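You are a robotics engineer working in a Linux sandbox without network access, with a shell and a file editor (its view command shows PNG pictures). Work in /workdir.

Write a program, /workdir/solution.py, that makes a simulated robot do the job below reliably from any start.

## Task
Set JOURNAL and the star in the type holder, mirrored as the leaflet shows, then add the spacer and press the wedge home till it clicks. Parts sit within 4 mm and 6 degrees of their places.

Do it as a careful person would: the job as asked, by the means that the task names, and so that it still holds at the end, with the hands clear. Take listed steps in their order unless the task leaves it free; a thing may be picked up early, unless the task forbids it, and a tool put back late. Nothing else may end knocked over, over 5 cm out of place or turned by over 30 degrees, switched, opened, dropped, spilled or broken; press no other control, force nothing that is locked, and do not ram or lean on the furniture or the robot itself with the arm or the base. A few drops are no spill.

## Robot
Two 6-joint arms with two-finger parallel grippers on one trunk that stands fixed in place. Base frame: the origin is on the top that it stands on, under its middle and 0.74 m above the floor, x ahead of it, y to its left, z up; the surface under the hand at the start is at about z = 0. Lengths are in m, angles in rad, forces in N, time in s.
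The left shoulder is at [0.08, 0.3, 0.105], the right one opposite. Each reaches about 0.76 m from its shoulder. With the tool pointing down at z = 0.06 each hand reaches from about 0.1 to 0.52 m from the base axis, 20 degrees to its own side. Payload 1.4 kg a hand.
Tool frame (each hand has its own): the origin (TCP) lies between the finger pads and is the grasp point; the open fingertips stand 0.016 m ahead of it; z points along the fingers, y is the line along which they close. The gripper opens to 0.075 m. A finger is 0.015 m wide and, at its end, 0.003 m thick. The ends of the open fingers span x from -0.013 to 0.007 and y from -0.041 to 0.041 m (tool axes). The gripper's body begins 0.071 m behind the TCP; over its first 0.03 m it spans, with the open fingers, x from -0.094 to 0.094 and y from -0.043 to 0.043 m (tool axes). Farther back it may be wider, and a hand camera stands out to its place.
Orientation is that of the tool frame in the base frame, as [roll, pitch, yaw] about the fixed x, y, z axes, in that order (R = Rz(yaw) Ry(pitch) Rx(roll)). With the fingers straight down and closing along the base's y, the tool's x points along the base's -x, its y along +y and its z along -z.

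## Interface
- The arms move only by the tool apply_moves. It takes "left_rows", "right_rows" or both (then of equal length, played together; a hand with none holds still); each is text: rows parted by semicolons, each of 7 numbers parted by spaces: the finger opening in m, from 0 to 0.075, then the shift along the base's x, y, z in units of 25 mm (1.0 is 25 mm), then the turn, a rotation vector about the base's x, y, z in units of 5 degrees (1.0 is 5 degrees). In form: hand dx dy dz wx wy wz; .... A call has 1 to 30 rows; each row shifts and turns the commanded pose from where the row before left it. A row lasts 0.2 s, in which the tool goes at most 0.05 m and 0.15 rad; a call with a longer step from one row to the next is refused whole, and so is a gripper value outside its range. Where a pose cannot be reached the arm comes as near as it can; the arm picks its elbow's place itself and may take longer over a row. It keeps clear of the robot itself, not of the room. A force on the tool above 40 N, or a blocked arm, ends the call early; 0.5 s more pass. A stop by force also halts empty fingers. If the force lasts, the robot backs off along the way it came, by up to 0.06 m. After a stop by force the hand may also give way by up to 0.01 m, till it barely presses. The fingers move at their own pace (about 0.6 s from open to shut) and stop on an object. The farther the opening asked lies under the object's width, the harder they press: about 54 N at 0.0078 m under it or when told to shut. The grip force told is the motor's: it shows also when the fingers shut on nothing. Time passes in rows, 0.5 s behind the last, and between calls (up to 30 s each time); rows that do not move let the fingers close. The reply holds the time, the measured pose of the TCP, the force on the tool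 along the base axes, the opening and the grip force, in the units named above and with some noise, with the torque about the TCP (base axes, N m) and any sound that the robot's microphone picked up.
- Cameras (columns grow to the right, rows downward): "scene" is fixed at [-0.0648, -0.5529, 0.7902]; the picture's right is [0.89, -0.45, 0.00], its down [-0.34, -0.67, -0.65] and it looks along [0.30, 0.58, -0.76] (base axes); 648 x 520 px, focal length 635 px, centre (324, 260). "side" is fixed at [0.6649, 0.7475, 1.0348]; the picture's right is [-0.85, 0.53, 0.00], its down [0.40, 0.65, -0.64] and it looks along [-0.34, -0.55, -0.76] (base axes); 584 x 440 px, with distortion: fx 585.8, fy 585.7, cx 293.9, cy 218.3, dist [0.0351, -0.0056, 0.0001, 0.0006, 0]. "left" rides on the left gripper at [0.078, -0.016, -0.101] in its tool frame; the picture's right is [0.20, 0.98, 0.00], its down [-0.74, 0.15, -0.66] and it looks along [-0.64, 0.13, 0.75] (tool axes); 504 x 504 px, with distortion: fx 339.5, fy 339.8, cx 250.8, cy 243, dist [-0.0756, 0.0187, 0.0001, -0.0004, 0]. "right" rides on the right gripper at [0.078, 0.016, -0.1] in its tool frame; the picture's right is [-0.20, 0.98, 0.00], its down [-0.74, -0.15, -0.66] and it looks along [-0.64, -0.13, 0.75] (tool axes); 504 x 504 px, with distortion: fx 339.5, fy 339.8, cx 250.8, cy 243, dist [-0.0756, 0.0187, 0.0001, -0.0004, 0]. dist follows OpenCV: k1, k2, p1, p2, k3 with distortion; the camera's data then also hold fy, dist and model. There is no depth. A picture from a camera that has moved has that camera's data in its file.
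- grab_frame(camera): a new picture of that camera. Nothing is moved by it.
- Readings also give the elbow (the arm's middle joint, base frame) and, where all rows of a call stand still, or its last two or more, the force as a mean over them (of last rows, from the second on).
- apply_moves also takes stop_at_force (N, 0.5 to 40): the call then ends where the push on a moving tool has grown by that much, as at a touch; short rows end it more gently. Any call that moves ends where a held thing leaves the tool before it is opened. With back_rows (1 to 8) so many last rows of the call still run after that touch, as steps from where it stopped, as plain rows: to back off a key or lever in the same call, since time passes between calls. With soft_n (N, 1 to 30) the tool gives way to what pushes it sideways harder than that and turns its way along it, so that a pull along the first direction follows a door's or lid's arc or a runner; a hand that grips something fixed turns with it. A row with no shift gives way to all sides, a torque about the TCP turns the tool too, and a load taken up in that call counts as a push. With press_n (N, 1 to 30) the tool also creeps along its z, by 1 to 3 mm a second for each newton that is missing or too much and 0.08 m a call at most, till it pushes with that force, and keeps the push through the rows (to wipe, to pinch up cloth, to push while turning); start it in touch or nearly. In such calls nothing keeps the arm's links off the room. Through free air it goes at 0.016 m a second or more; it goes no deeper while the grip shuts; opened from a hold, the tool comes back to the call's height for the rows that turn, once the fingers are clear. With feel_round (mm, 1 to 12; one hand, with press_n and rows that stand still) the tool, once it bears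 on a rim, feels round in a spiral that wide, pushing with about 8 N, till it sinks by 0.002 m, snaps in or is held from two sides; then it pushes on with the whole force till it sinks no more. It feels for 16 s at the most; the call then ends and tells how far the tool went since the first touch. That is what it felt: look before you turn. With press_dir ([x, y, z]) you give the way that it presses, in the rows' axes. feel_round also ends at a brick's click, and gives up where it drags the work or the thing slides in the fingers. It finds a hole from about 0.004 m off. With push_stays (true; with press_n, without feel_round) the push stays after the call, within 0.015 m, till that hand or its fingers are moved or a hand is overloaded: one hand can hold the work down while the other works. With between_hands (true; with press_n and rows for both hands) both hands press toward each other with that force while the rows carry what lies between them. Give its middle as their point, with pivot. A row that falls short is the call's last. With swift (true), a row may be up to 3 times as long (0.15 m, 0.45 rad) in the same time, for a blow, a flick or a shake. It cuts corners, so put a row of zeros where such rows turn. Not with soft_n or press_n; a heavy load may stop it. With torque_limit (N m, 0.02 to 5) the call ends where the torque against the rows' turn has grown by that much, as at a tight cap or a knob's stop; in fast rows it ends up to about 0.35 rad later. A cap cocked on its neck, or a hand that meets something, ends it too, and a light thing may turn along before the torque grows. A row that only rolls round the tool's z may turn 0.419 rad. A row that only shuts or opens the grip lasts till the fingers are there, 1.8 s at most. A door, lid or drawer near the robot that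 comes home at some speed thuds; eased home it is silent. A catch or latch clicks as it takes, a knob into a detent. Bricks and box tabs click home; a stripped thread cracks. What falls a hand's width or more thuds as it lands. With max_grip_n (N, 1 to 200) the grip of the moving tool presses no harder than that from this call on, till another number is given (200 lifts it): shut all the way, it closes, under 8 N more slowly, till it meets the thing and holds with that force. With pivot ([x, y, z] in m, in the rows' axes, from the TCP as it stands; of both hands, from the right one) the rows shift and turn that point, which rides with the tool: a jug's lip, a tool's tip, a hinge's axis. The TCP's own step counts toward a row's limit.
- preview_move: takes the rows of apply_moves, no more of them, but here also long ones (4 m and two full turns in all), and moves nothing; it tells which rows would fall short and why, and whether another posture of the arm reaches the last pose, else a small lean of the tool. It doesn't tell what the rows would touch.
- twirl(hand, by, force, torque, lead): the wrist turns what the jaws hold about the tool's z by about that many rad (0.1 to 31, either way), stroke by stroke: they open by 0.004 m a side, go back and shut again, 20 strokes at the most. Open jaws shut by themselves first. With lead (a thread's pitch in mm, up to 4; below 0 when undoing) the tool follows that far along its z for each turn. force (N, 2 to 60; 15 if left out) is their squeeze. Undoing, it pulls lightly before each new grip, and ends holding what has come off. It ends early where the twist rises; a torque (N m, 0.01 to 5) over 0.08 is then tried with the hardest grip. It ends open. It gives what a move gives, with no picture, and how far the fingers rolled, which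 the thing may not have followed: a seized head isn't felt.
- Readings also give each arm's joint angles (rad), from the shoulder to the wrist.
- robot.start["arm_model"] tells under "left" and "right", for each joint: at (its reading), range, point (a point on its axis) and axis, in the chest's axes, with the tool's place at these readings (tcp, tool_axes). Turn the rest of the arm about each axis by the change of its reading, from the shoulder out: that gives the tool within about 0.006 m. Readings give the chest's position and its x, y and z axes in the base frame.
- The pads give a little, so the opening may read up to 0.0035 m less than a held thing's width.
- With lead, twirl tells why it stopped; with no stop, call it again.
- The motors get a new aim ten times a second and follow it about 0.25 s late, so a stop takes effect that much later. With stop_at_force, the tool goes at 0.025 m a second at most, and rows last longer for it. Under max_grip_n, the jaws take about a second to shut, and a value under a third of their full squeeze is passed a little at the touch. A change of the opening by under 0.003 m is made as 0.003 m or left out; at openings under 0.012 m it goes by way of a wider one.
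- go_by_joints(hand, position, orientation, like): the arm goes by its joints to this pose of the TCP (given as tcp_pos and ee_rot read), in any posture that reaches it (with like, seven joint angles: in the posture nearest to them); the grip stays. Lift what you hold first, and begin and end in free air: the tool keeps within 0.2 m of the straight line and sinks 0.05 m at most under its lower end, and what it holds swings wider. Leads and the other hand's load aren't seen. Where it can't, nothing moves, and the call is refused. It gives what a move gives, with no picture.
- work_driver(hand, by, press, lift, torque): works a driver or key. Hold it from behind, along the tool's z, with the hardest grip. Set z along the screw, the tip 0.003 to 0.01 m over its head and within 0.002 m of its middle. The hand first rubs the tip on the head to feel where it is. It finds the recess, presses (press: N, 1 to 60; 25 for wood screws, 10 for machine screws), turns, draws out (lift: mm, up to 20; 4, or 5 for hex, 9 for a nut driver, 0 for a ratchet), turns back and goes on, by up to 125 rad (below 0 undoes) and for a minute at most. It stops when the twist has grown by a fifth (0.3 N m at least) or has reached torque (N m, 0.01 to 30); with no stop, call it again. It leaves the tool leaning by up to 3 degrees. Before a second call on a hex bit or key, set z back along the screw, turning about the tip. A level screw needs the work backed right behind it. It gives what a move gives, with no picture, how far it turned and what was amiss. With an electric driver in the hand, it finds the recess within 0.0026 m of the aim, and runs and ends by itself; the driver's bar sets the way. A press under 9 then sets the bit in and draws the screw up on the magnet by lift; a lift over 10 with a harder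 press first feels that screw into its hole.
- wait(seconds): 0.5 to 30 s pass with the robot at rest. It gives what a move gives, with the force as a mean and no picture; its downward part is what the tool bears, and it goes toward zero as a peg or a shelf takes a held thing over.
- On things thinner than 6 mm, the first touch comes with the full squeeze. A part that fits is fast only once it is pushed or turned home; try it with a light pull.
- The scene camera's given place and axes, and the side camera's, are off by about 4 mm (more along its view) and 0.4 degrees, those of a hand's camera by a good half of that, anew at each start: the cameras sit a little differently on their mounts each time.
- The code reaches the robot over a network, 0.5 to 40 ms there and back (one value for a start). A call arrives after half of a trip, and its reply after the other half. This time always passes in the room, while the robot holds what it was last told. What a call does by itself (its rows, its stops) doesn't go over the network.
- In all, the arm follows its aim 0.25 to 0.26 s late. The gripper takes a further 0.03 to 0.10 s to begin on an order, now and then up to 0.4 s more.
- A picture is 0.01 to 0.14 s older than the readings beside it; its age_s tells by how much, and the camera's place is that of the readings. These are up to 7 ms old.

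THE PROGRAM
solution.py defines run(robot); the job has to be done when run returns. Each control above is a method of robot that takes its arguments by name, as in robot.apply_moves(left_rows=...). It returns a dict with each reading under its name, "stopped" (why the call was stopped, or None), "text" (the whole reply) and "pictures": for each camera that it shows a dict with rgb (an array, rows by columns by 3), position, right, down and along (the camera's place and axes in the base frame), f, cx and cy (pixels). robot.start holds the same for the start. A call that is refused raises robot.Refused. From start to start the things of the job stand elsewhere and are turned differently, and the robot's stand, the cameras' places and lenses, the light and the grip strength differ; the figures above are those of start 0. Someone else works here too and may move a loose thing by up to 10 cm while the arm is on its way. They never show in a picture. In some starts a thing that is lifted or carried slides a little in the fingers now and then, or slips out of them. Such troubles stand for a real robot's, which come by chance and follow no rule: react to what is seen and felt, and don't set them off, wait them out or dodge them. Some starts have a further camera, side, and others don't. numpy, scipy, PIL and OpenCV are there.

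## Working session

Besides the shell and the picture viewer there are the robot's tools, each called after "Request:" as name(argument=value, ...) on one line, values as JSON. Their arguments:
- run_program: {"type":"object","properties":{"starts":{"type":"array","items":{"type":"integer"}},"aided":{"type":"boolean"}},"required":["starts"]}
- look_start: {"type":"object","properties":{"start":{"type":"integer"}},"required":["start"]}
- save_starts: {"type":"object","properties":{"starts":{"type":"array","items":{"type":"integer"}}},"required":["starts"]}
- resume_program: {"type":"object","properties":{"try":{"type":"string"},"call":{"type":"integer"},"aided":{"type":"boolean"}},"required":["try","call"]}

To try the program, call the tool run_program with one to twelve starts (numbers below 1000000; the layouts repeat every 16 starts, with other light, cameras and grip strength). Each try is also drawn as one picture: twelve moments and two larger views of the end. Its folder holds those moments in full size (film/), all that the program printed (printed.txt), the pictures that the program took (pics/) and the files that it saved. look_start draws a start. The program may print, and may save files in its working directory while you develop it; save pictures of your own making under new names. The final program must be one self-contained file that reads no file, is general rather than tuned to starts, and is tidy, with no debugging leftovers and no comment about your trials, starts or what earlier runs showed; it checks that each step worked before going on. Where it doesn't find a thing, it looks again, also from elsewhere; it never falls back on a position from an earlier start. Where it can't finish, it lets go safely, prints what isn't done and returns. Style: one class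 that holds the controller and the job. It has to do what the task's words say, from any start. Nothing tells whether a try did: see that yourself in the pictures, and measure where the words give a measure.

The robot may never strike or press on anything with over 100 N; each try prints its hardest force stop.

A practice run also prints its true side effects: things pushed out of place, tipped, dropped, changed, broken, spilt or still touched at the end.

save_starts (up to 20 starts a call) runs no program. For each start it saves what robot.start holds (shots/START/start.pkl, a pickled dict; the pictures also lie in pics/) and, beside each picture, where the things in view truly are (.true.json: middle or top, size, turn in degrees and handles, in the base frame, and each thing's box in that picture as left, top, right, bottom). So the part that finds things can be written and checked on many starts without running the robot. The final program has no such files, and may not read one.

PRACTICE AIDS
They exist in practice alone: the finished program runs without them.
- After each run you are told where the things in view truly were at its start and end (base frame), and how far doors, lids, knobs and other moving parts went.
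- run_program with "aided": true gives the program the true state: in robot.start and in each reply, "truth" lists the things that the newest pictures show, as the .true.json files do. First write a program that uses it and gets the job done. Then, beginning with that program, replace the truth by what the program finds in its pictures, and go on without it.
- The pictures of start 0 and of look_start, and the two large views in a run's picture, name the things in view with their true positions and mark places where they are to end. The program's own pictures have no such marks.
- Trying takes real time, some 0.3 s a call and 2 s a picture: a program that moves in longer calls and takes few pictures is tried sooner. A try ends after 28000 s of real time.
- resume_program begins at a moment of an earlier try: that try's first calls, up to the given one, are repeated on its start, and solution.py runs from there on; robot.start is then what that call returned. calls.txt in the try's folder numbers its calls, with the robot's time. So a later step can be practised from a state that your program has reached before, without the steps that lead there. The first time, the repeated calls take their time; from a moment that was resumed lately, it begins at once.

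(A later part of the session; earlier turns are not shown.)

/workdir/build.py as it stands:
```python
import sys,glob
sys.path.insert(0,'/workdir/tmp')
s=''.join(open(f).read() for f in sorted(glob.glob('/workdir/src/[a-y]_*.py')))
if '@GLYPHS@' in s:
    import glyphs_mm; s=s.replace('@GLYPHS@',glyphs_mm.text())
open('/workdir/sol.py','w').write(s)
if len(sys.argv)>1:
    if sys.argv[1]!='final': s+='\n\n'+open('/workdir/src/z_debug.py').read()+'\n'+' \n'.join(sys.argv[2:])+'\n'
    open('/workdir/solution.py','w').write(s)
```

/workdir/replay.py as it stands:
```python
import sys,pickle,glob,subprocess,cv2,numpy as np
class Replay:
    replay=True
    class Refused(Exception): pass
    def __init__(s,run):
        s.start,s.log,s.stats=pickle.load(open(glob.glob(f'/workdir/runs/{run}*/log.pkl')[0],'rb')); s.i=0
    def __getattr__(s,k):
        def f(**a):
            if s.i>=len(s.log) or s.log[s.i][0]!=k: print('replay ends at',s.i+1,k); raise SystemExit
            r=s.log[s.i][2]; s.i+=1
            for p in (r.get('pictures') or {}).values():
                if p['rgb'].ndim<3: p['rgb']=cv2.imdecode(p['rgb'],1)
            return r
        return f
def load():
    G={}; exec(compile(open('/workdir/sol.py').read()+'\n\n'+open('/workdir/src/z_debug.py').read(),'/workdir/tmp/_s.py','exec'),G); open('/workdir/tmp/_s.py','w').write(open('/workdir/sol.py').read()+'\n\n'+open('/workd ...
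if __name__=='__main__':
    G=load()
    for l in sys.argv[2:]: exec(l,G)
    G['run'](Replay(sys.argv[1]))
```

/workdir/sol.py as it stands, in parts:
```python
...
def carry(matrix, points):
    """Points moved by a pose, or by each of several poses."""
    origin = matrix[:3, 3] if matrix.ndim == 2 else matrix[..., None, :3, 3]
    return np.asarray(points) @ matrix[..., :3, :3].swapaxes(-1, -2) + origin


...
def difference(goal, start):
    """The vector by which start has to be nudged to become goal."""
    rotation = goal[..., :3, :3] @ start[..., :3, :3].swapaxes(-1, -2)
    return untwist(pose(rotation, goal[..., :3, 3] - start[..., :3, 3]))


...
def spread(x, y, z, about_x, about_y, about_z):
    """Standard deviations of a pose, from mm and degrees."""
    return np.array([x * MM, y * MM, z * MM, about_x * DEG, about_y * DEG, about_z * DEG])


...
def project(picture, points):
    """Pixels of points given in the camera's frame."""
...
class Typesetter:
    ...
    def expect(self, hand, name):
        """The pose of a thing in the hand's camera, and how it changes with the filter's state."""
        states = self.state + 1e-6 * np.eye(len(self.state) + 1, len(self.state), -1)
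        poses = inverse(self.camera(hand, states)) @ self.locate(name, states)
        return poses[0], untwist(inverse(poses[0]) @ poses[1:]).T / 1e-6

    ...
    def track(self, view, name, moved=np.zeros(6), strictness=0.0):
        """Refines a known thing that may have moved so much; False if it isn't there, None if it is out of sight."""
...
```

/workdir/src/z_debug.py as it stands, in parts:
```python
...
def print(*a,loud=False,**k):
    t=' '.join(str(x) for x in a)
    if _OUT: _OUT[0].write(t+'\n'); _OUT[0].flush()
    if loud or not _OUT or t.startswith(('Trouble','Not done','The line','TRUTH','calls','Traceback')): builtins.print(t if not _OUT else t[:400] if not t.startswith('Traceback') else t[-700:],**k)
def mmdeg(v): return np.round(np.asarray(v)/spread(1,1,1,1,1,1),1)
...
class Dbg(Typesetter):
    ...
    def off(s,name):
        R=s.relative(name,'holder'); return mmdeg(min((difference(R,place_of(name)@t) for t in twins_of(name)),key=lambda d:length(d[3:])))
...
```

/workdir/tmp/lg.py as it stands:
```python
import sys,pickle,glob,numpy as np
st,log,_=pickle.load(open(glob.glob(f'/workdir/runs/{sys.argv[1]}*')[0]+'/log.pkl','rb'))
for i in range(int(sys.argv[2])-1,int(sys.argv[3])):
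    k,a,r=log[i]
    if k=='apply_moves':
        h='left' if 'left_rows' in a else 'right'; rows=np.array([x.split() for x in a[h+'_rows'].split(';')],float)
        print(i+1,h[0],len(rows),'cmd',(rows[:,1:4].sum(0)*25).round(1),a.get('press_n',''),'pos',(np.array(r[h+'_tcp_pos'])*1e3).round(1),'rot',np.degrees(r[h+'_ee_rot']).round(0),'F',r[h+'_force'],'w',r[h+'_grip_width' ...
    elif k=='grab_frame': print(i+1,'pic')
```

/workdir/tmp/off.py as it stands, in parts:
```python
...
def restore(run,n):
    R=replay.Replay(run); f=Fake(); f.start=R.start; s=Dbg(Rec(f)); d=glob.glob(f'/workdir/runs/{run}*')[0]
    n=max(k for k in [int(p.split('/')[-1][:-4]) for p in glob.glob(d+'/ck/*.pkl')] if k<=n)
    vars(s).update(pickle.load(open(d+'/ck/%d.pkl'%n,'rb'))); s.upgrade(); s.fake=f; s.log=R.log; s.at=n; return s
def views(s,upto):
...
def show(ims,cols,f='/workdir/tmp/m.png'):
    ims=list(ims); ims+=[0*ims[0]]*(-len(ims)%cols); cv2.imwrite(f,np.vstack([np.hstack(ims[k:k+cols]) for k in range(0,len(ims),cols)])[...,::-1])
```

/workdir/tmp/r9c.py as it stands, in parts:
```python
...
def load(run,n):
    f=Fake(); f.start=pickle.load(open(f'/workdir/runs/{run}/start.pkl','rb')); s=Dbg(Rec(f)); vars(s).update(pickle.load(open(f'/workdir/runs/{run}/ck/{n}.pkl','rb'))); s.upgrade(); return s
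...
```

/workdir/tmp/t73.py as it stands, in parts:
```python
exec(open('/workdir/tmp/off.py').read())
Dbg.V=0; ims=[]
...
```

```bash
cd /workdir; cp solution.py tmp/solution_034.py; cp -r src src_c8b; awk '/plan U/{f=1} /SET U/{f=0} f' runs/034_start42/v.txt | grep -v -E "held|-- end|identify" | cut -c1-150 | head -70; grep -B7 -A6 "came down" runs/034_start40/v.txt | cut -c1-150
```

```text
#381 t248 plan U left table lean 51 -> 51 DIAG tip [ 0.6 -0.5 -0.6] camside 0.6 [ 0.24 -0.01] 21.4s 124
Trouble (set U): it slipped out
#397 t272  examine brass [0.717, 0.362]
#494 t273 plan U left table lean 45 -> 45 DIAG tip [ 0.6 -0.4 -0.7] camside 0.7 [ 0.24 -0.01] 22.2s 94
#499 t284   track U False (0.14, 1.0)
Trouble (set U): the left arm can't reach the pose
#540 t286 plan U left table lean 51 -> 51 DIAG tip [ 0.6 -0.5 -0.6] camside 0.6 [ 0.24 -0.01] 15.7s 40
#543 t293   track U False (0.13, 1.0)
#543 t293   track U False (0.37, 1.0)
Trouble (set U): it isn't where it was
#543 t293  examine brass [0.725, 0.362]
#596 t294 plan U left table lean 45 -> 45 DIAG tip [ 0.6 -0.4 -0.7] camside 0.7 [ 0.24 -0.01] 16.4s 50
#606 t309   track U False (0.13, 1.0)
#606 t309   track U False (0.31, 1.0)
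Trouble (set U): it isn't where it was
#607 t311  examine brass [0.718, 0.361]
#660 t313 plan U left table lean 45 -> 45 DIAG tip [-0.6  0.4  0.7] camside 0.7 [ 0.24 -0.01] 17.3s 50
#667 t325   track U False (0.34, 1.0)
#670 t327   track U False (0.14, 1.0)
Trouble (set U): the left arm can't reach the pose
#721 t329 plan U left table lean 54 -> 55 DIAG tip [ 2.4 -1.9  2.7] camside 0.6 [0.27 0.05] 16.4s 50
#724 t337   track U False (0.09, 1.0)
#724 t337   track U False (0.1, 1.0)
Trouble (set U): it isn't where it was
#724 t337  examine brass [0.728, 0.363]
#777 t339 plan U left table lean 45 -> 45 DIAG tip [ 0.6 -0.4 -0.7] camside 0.7 [ 0.24 -0.01] 13.4s 50
Trouble (set U): the left arm can't reach the pose
#825 t353 plan U left table lean 55 -> 55 DIAG tip [ 3.8 -3.   5.2] camside 0.5 [0.27 0.05] 11.8s 40
#828 t359   track U False (0.1, 0.91)
#828 t359   track U False (0.18, 1.0)
Trouble (set U): it isn't where it was
#828 t359  examine brass [0.72, 0.362]
#935 t361 plan U left table lean 45 -> 45 DIAG tip [ 0.6 -0.4 -0.7] camside 0.7 [ 0.24 -0.01] 18.8s 104
#952 t384   track U False (0.51, 1.0)
#952 t384   track U False (0.49, 1.0)
#971 t397 plan U left holder lean -0 -> -0  tip [0. 0. 1.] camside 1.0  3.3s 10
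Trouble (set U): it slipped out
#982 t412  examine brass [0.24, -0.011]
#990 t426   leaflet 0.85 0.28 vs truth [   4.   18. -133.] -0 tilt 0/0
#990 t426   decide False [('U', 0.84, 0.68), ('U', 0.82, 0.77), ('U', 0.82, 0.77), ('U', 0.79, 0.66)] 
#993 t430   decide True [('U', 1.05, 0.67), ('U', 1.0, 0.67), ('U', 0.82, 0.77), ('U', 0.82, 0.77)] ('vs truth [-9.  5. -0.] 0 tilt 90/90', 'table')
#1148 t430 plan U right table lean 51 -> -39  tip [-0.6  0.  -0.8] camside -0.4 [ 0.27 -0.01] 31.9s 155
#1177 t464 plan U left holder lean 0 -> -0  tip [0. 0. 1.] camside 1.0  6.3s 10
#381 t357   held A [-3.7 -0.4 27.8  0.  -0.  -0.5] F [-0.6, 0.5, -0.9]
#383 t358   held A [-4.7 -0.1 12.2  0.  -0.  -0.2] F [-0.1, 0.1, -0.8]
#385 t360   held A [-4.6 -0.3  1.   0.2  0.   0.3] F [1.4, -0.3, -0.2]
#388 t362   held A [ 1.1 -0.2  1.4 -0.3  0.1  0. ] F [0.1, -0.6, -1.5]
#392 t367 SET A [1. 0. 0. 0. 0. 0.]
#392 t367 -- end set A from 353
#442 t367 plan L left table lean -35 -> -35  tip [ 0.  -0.6  0.8] camside -0.5 [ 0.3  -0.04] 17.0s 50
Trouble (set L): the left hand came down on something
#450 t383 -- end set L from 392
#481 t386 plan L left table lean -30 -> -30 DIAG tip [-0.4  0.3 -0.9] camside -0.5 [ 0.3  -0.04] 10.2s 30
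#502 t416 -- end set L from 450
#512 t416 plan L left holder lean 7 -> 8  tip [-4.3  0.   2. ] camside -1.0  3.6s 10
#526 t431   held L [-3.1 -2.1 51.2 -0.3  0.4  0.1] F [0.3, -0.7, -0.5]
#528 t432   track A False (0.51, 1.0)
```

```bash
cd /workdir && python3 - <<'EOF'
import pickle
st,log,_=pickle.load(open('runs/034_start42/log.pkl','rb')); last=None
for i,(k,a,r) in enumerate(log[:960]):
    for t in r.get('truth') or []:
        if round(t['size'][0]*1e3)==20 and (t['centre'],t['yaw'])!=last: last=(t['centre'],t['yaw']); print(i+1,last,t['tilt'])
EOF
grep -E "identify.* U " runs/034_start42/v.txt | head -20; python3 tmp/lg.py 034_start42 382 397 | cut -c1-130;  python3 tmp/lg.py 034_start42 495 501 | cut -c1-130; python3 tmp/v.py 034_start42 394-397 495-500 543 606 s=330 c=4
```

```text
1 ([0.75, 0.347, 0.012], 54.0) 0
396 ([0.749, 0.347, 0.012], 55.0) 0
397 ([0.73, 0.347, 0.012], 51.0) 0
951 ([0.708, 0.345, 0.056], 51.0) 1
954 ([0.249, -0.021, 0.061], 60.0) 2
956 ([0.248, -0.017, 0.024], 60.0) 2
957 ([0.25, -0.014, 0.021], 60.0) 2
958 ([0.251, -0.011, 0.012], 60.0) 1
#62 t79  identify [0.725, 0.356] U vs truth [-15.  11.  -1.] 1 tilt 0/0
#400 t273  identify [0.709, 0.358] U vs truth [-13.  15.  -0.] 1 tilt 0/0
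#546 t294  identify [0.704, 0.357] U vs truth [-16.  14.  -1.] 1 tilt 0/0
#610 t313  identify [0.706, 0.361] U vs truth [-13.  14.  -1.] 1 tilt 0/0
#727 t339  identify [0.706, 0.357] U vs truth [-15.  14.  -1.] 1 tilt 0/0
#831 t361  identify [0.704, 0.357] U vs truth [-15.  14.  -1.] 1 tilt 0/0
383 l 13 cmd [359.3 177.3   1.7]  pos [721.6 343.5  98.2] rot [-175.   56. -162.] F [-1.8, -0.4, -0.6] w 0.0498 
384 pic
385 l 6 cmd [ 18.6   7.6 -37.3]  pos [741.6 351.3  62.6] rot [-176.   57. -162.] F [-2.1, 0.7, 0.0] w 0.0498 
386 l 3 cmd [-1.7 -2.3 -4. ]  pos [738.9 350.6  60.2] rot [-177.   55. -163.] F [-2.1, 0.8, -0.4] w 0.0498 
387 pic
388 l 4 cmd [  2.8  -2.8 -21.3]  pos [740.7 348.9  36. ] rot [-177.   55. -163.] F [0.1, 0.1, 0.3] w 0.0498 
389 l 3 cmd [ 1.1 -1.5  3.1]  pos [742.2 347.9  36.9] rot [-176.   56. -163.] F [0.5, -0.1, 0.2] w 0.0498 
390 l 3 cmd [ 0.5 -1.3  4.3]  pos [742.  347.3  36.1] rot [-176.   56. -163.] F [-2.0, -0.1, -1.3] w 0.0498 
391 pic
392 l 3 cmd [-0.2  0.7 -1.1]  pos [742.9 346.4  41.3] rot [-177.   56. -163.] F [1.0, 0.5, 0.8] w 0.0498 
393 l 3 cmd [-1.4  1.8 -4. ]  pos [742.8 347.9  39.6] rot [-176.   56. -163.] F [1.0, 0.6, 0.3] w 0.0498 
394 l 3 cmd [-0.6  2.6  0.5]  pos [742.  349.6  38.4] rot [-176.   55. -162.] F [5.2, 0.6, -0.1] w 0.0498 
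395 pic
396 l 2 cmd [0. 0. 0.]  pos [741.6 349.1  37.3] rot [-176.   55. -162.] F [0.9, -0.7, -0.5] w 0.0312 
397 l 7 cmd [-21.5  -3.8  47.7]  pos [721.5 349.   83.1] rot [-177.   55. -162.] F [0.2, 0.5, 0.2] w 0.0218 
496 l 4 cmd [21.4 11.3 -6.3]  pos [704.5 348.7  84. ] rot [-177.   49. -167.] F [1.2, -0.2, 0.9] w 0.05 
497 pic
498 l 5 cmd [ 19.2   4.4 -27.2]  pos [723.8 351.5  57.6] rot [-177.   50. -167.] F [-5.4, 0.0, -1.1] w 0.05 
499 pic
500 l 7 cmd [-22.6  -1.8  53.7]  pos [700.6 350.6 107.3] rot [-177.   49. -167.] F [-1.2, 0.3, -0.9] w 0.05 
```

View /workdir/tmp/m.png

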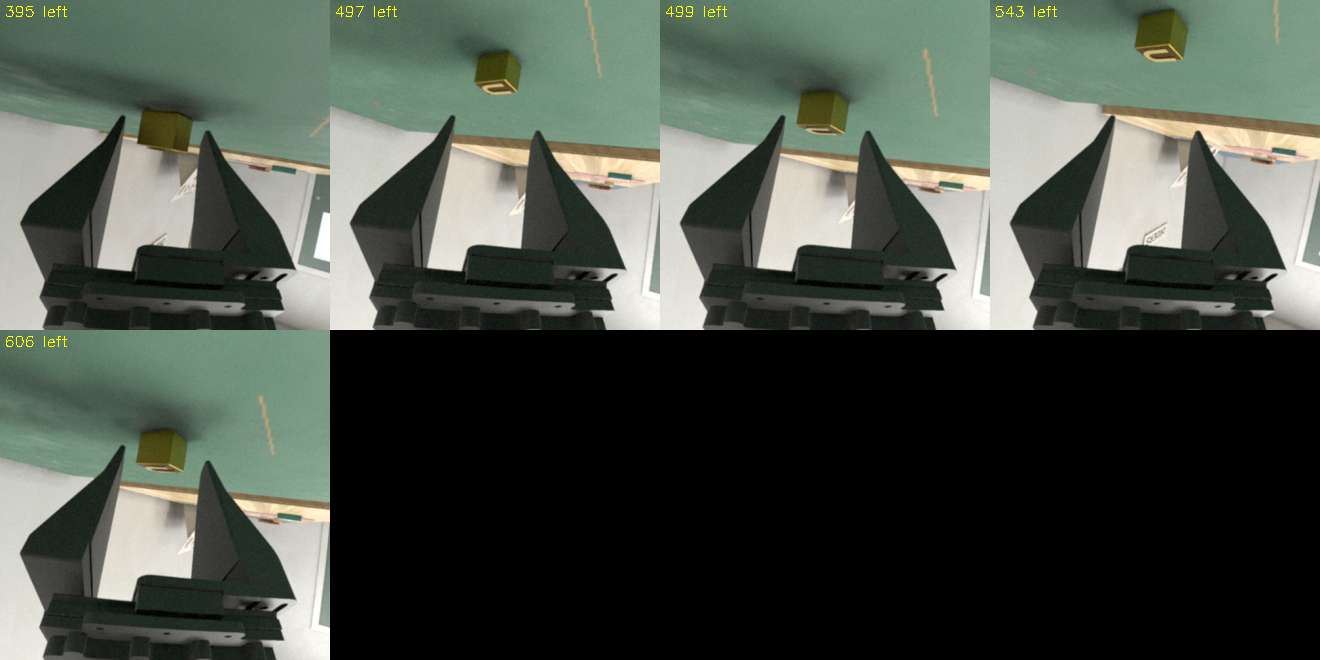

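```bash
cd /workdir && python3 build.py && cat > tmp/t87.py <<'EOF'
exec(open('/workdir/tmp/off.py').read())
ims=[]
for a,b in ((400,500),(500,544),(546,607),(610,671)):
    s=restore('034_start42',a)
    if 'U' not in s.things: print('no U',a); continue
    for v in views(s,b):
        g,J=s.expect('left','U'); im=np.uint8(255*(v.image/255)**.7).copy()
        for q in project(v.picture,carry(g,s.models['U'].points)): cv2.circle(im,np.int32(q),1,(0,0,255),-1)
        sd=np.sqrt(np.diag(J@s.covariance@J.T)); r=s.track(v,'U'); 
        if r is False: r=s.track(v,'U',spread(6,6,1,1,1,6))
        print(v.n,r,'%.2f'%s.last.score,mmdeg(difference(s.last.pose,g)),'sd',mmdeg(sd),'q',np.degrees(s.arms['left'].joints).round(1),'read',np.degrees(np.delete(s.reply['left_joint angles'],2)).round(1),v.picture.get('age_s'))
        cv2.putText(im,str(v.n),(130,20),0,.6,(255,255,0),1); ims.append(im[:260,120:380])
show(ims,6)
EOF
python3 tmp/t87.py | grep -v "^#"
```

```text
497 True 0.79 [ 0.3  0.1 -1.3  0.1 -0.1  0.3] sd [1.9 1.5 1.3 0.4 0.4 1.1] q [-3.7 58.1 38.8 34.4 94.1  6.1] read [-3.7 58.  38.9 34.2 94.   6. ] 0.033
499 True 0.75 [-3.7  7.1  6.3 -0.3  0.2  0.4] sd [1.6 1.3 1.2 0.4 0.3 0.8] q [-3.8 65.9 30.1 34.3 94.   5.8] read [-3.8 66.  30.  34.4 94.1  5.9] 0.038
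543 False 0.37 [-0.5 -4.9 -8.6  0.9  4.3  2. ] sd [2.3 2.  1.7 0.8 0.8 1.3] q [-3.5 51.8 52.  20.1 95.3  5.5] read [-3.5 51.8 52.  20.1 95.3  5.5] 0.039
599 True 0.76 [ 0.9 -1.   1.4  0.4 -0.1  0.5] sd [2.3 1.8 1.4 0.4 0.4 1.2] q [-3.2 55.3 42.3 32.1 94.7  6.6] read [-3.2 55.2 42.7 31.9 94.7  6.7] 0.021
602 True 0.73 [-1.4  0.9  4.8  0.3 -0.1  0.3] sd [1.7 1.4 1.3 0.4 0.3 0.8] q [-3.7 65.  31.5 34.3 94.5  6.2] read [-3.7 65.1 31.3 34.4 94.5  6.2] 0.04
606 False 0.31 [-3.1  3.1 10.   1.2  0.  -0.2] sd [1.4 1.1 1.  0.3 0.3 0.7] q [-3.6 67.1 28.2 35.4 94.2  6.1] read [-3.6 67.1 28.3 35.3 94.3  6.2] 0.043
663 True 0.79 [ 0.6 -0.8 -1.   0.1 -0.3  0.4] sd [2.  2.  1.4 0.4 0.4 1.1] q [-3.7 54.9 45.  31.4 94.5  6.2] read [-3.8 54.9 44.9 31.6 94.4  6.2] 0.029
667 True 0.68 [ 1.6 -6.9  1.9  1.5  0.4  0.9] sd [1.7 1.6 1.3 0.4 0.4 0.8] q [-3.5 66.1 31.1 33.5 94.3  6.4] read [-3.5 66.1 31.1 33.6 94.3  6.5] 0.052
670 True 0.77 [-3.4  6.6  9.1 -0.2 -0.1  0.2] sd [1.7 1.3 1.  0.7 0.7 1.1] q [-3.2 68.2 25.9 37.5 95.   6. ] read [-3.2 67.8 26.7 37.  94.9  6. ] 0.039
```

View /workdir/tmp/m.png

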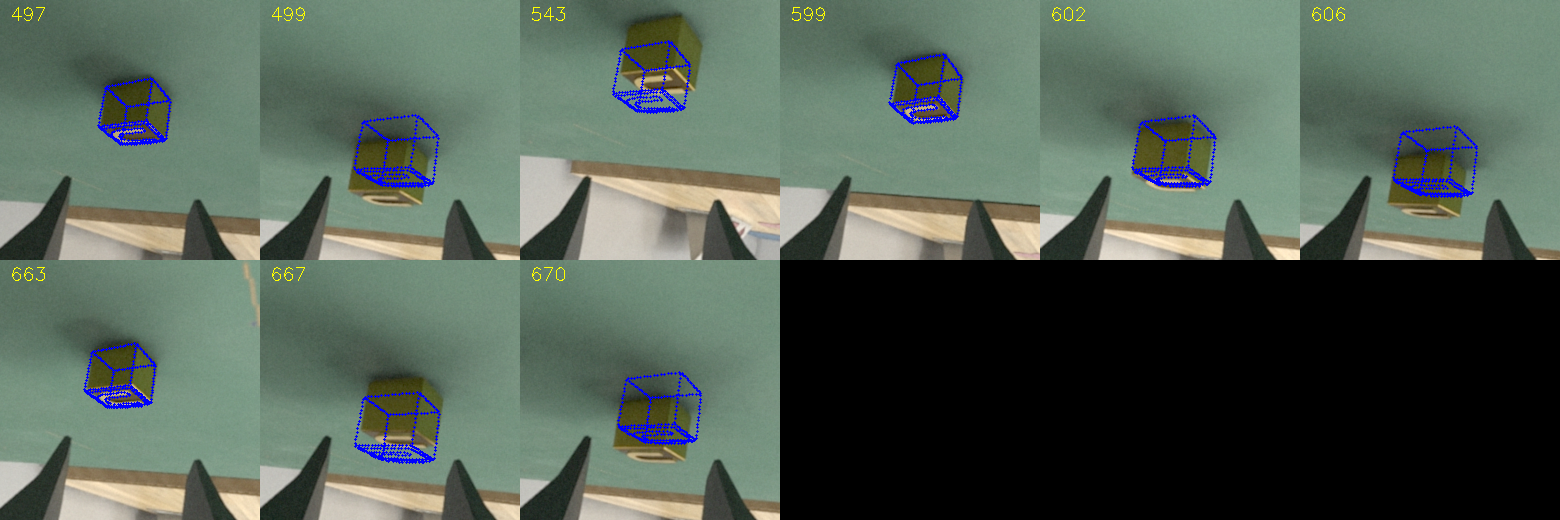

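```bash
cd /workdir && ls && wc -l src/*.py
```

```text
body.py
build.py
kin0.py
mont.py
pics
replay.py
runs
shots
sol.py
solution.py
src
src_bak3
src_c7a
src_c8a
src_c8b
start0
t1.py
t10.py
t2.py
t3.py
t4.py
t5.py
t6.py
t7.py
t8.py
t9.py
tmp
vis0.py
   529 src/a_head.py
   145 src/b_find.py
   143 src/c_arm.py
  1101 src/d_class.py
   141 src/z_debug.py
  2059 total
```

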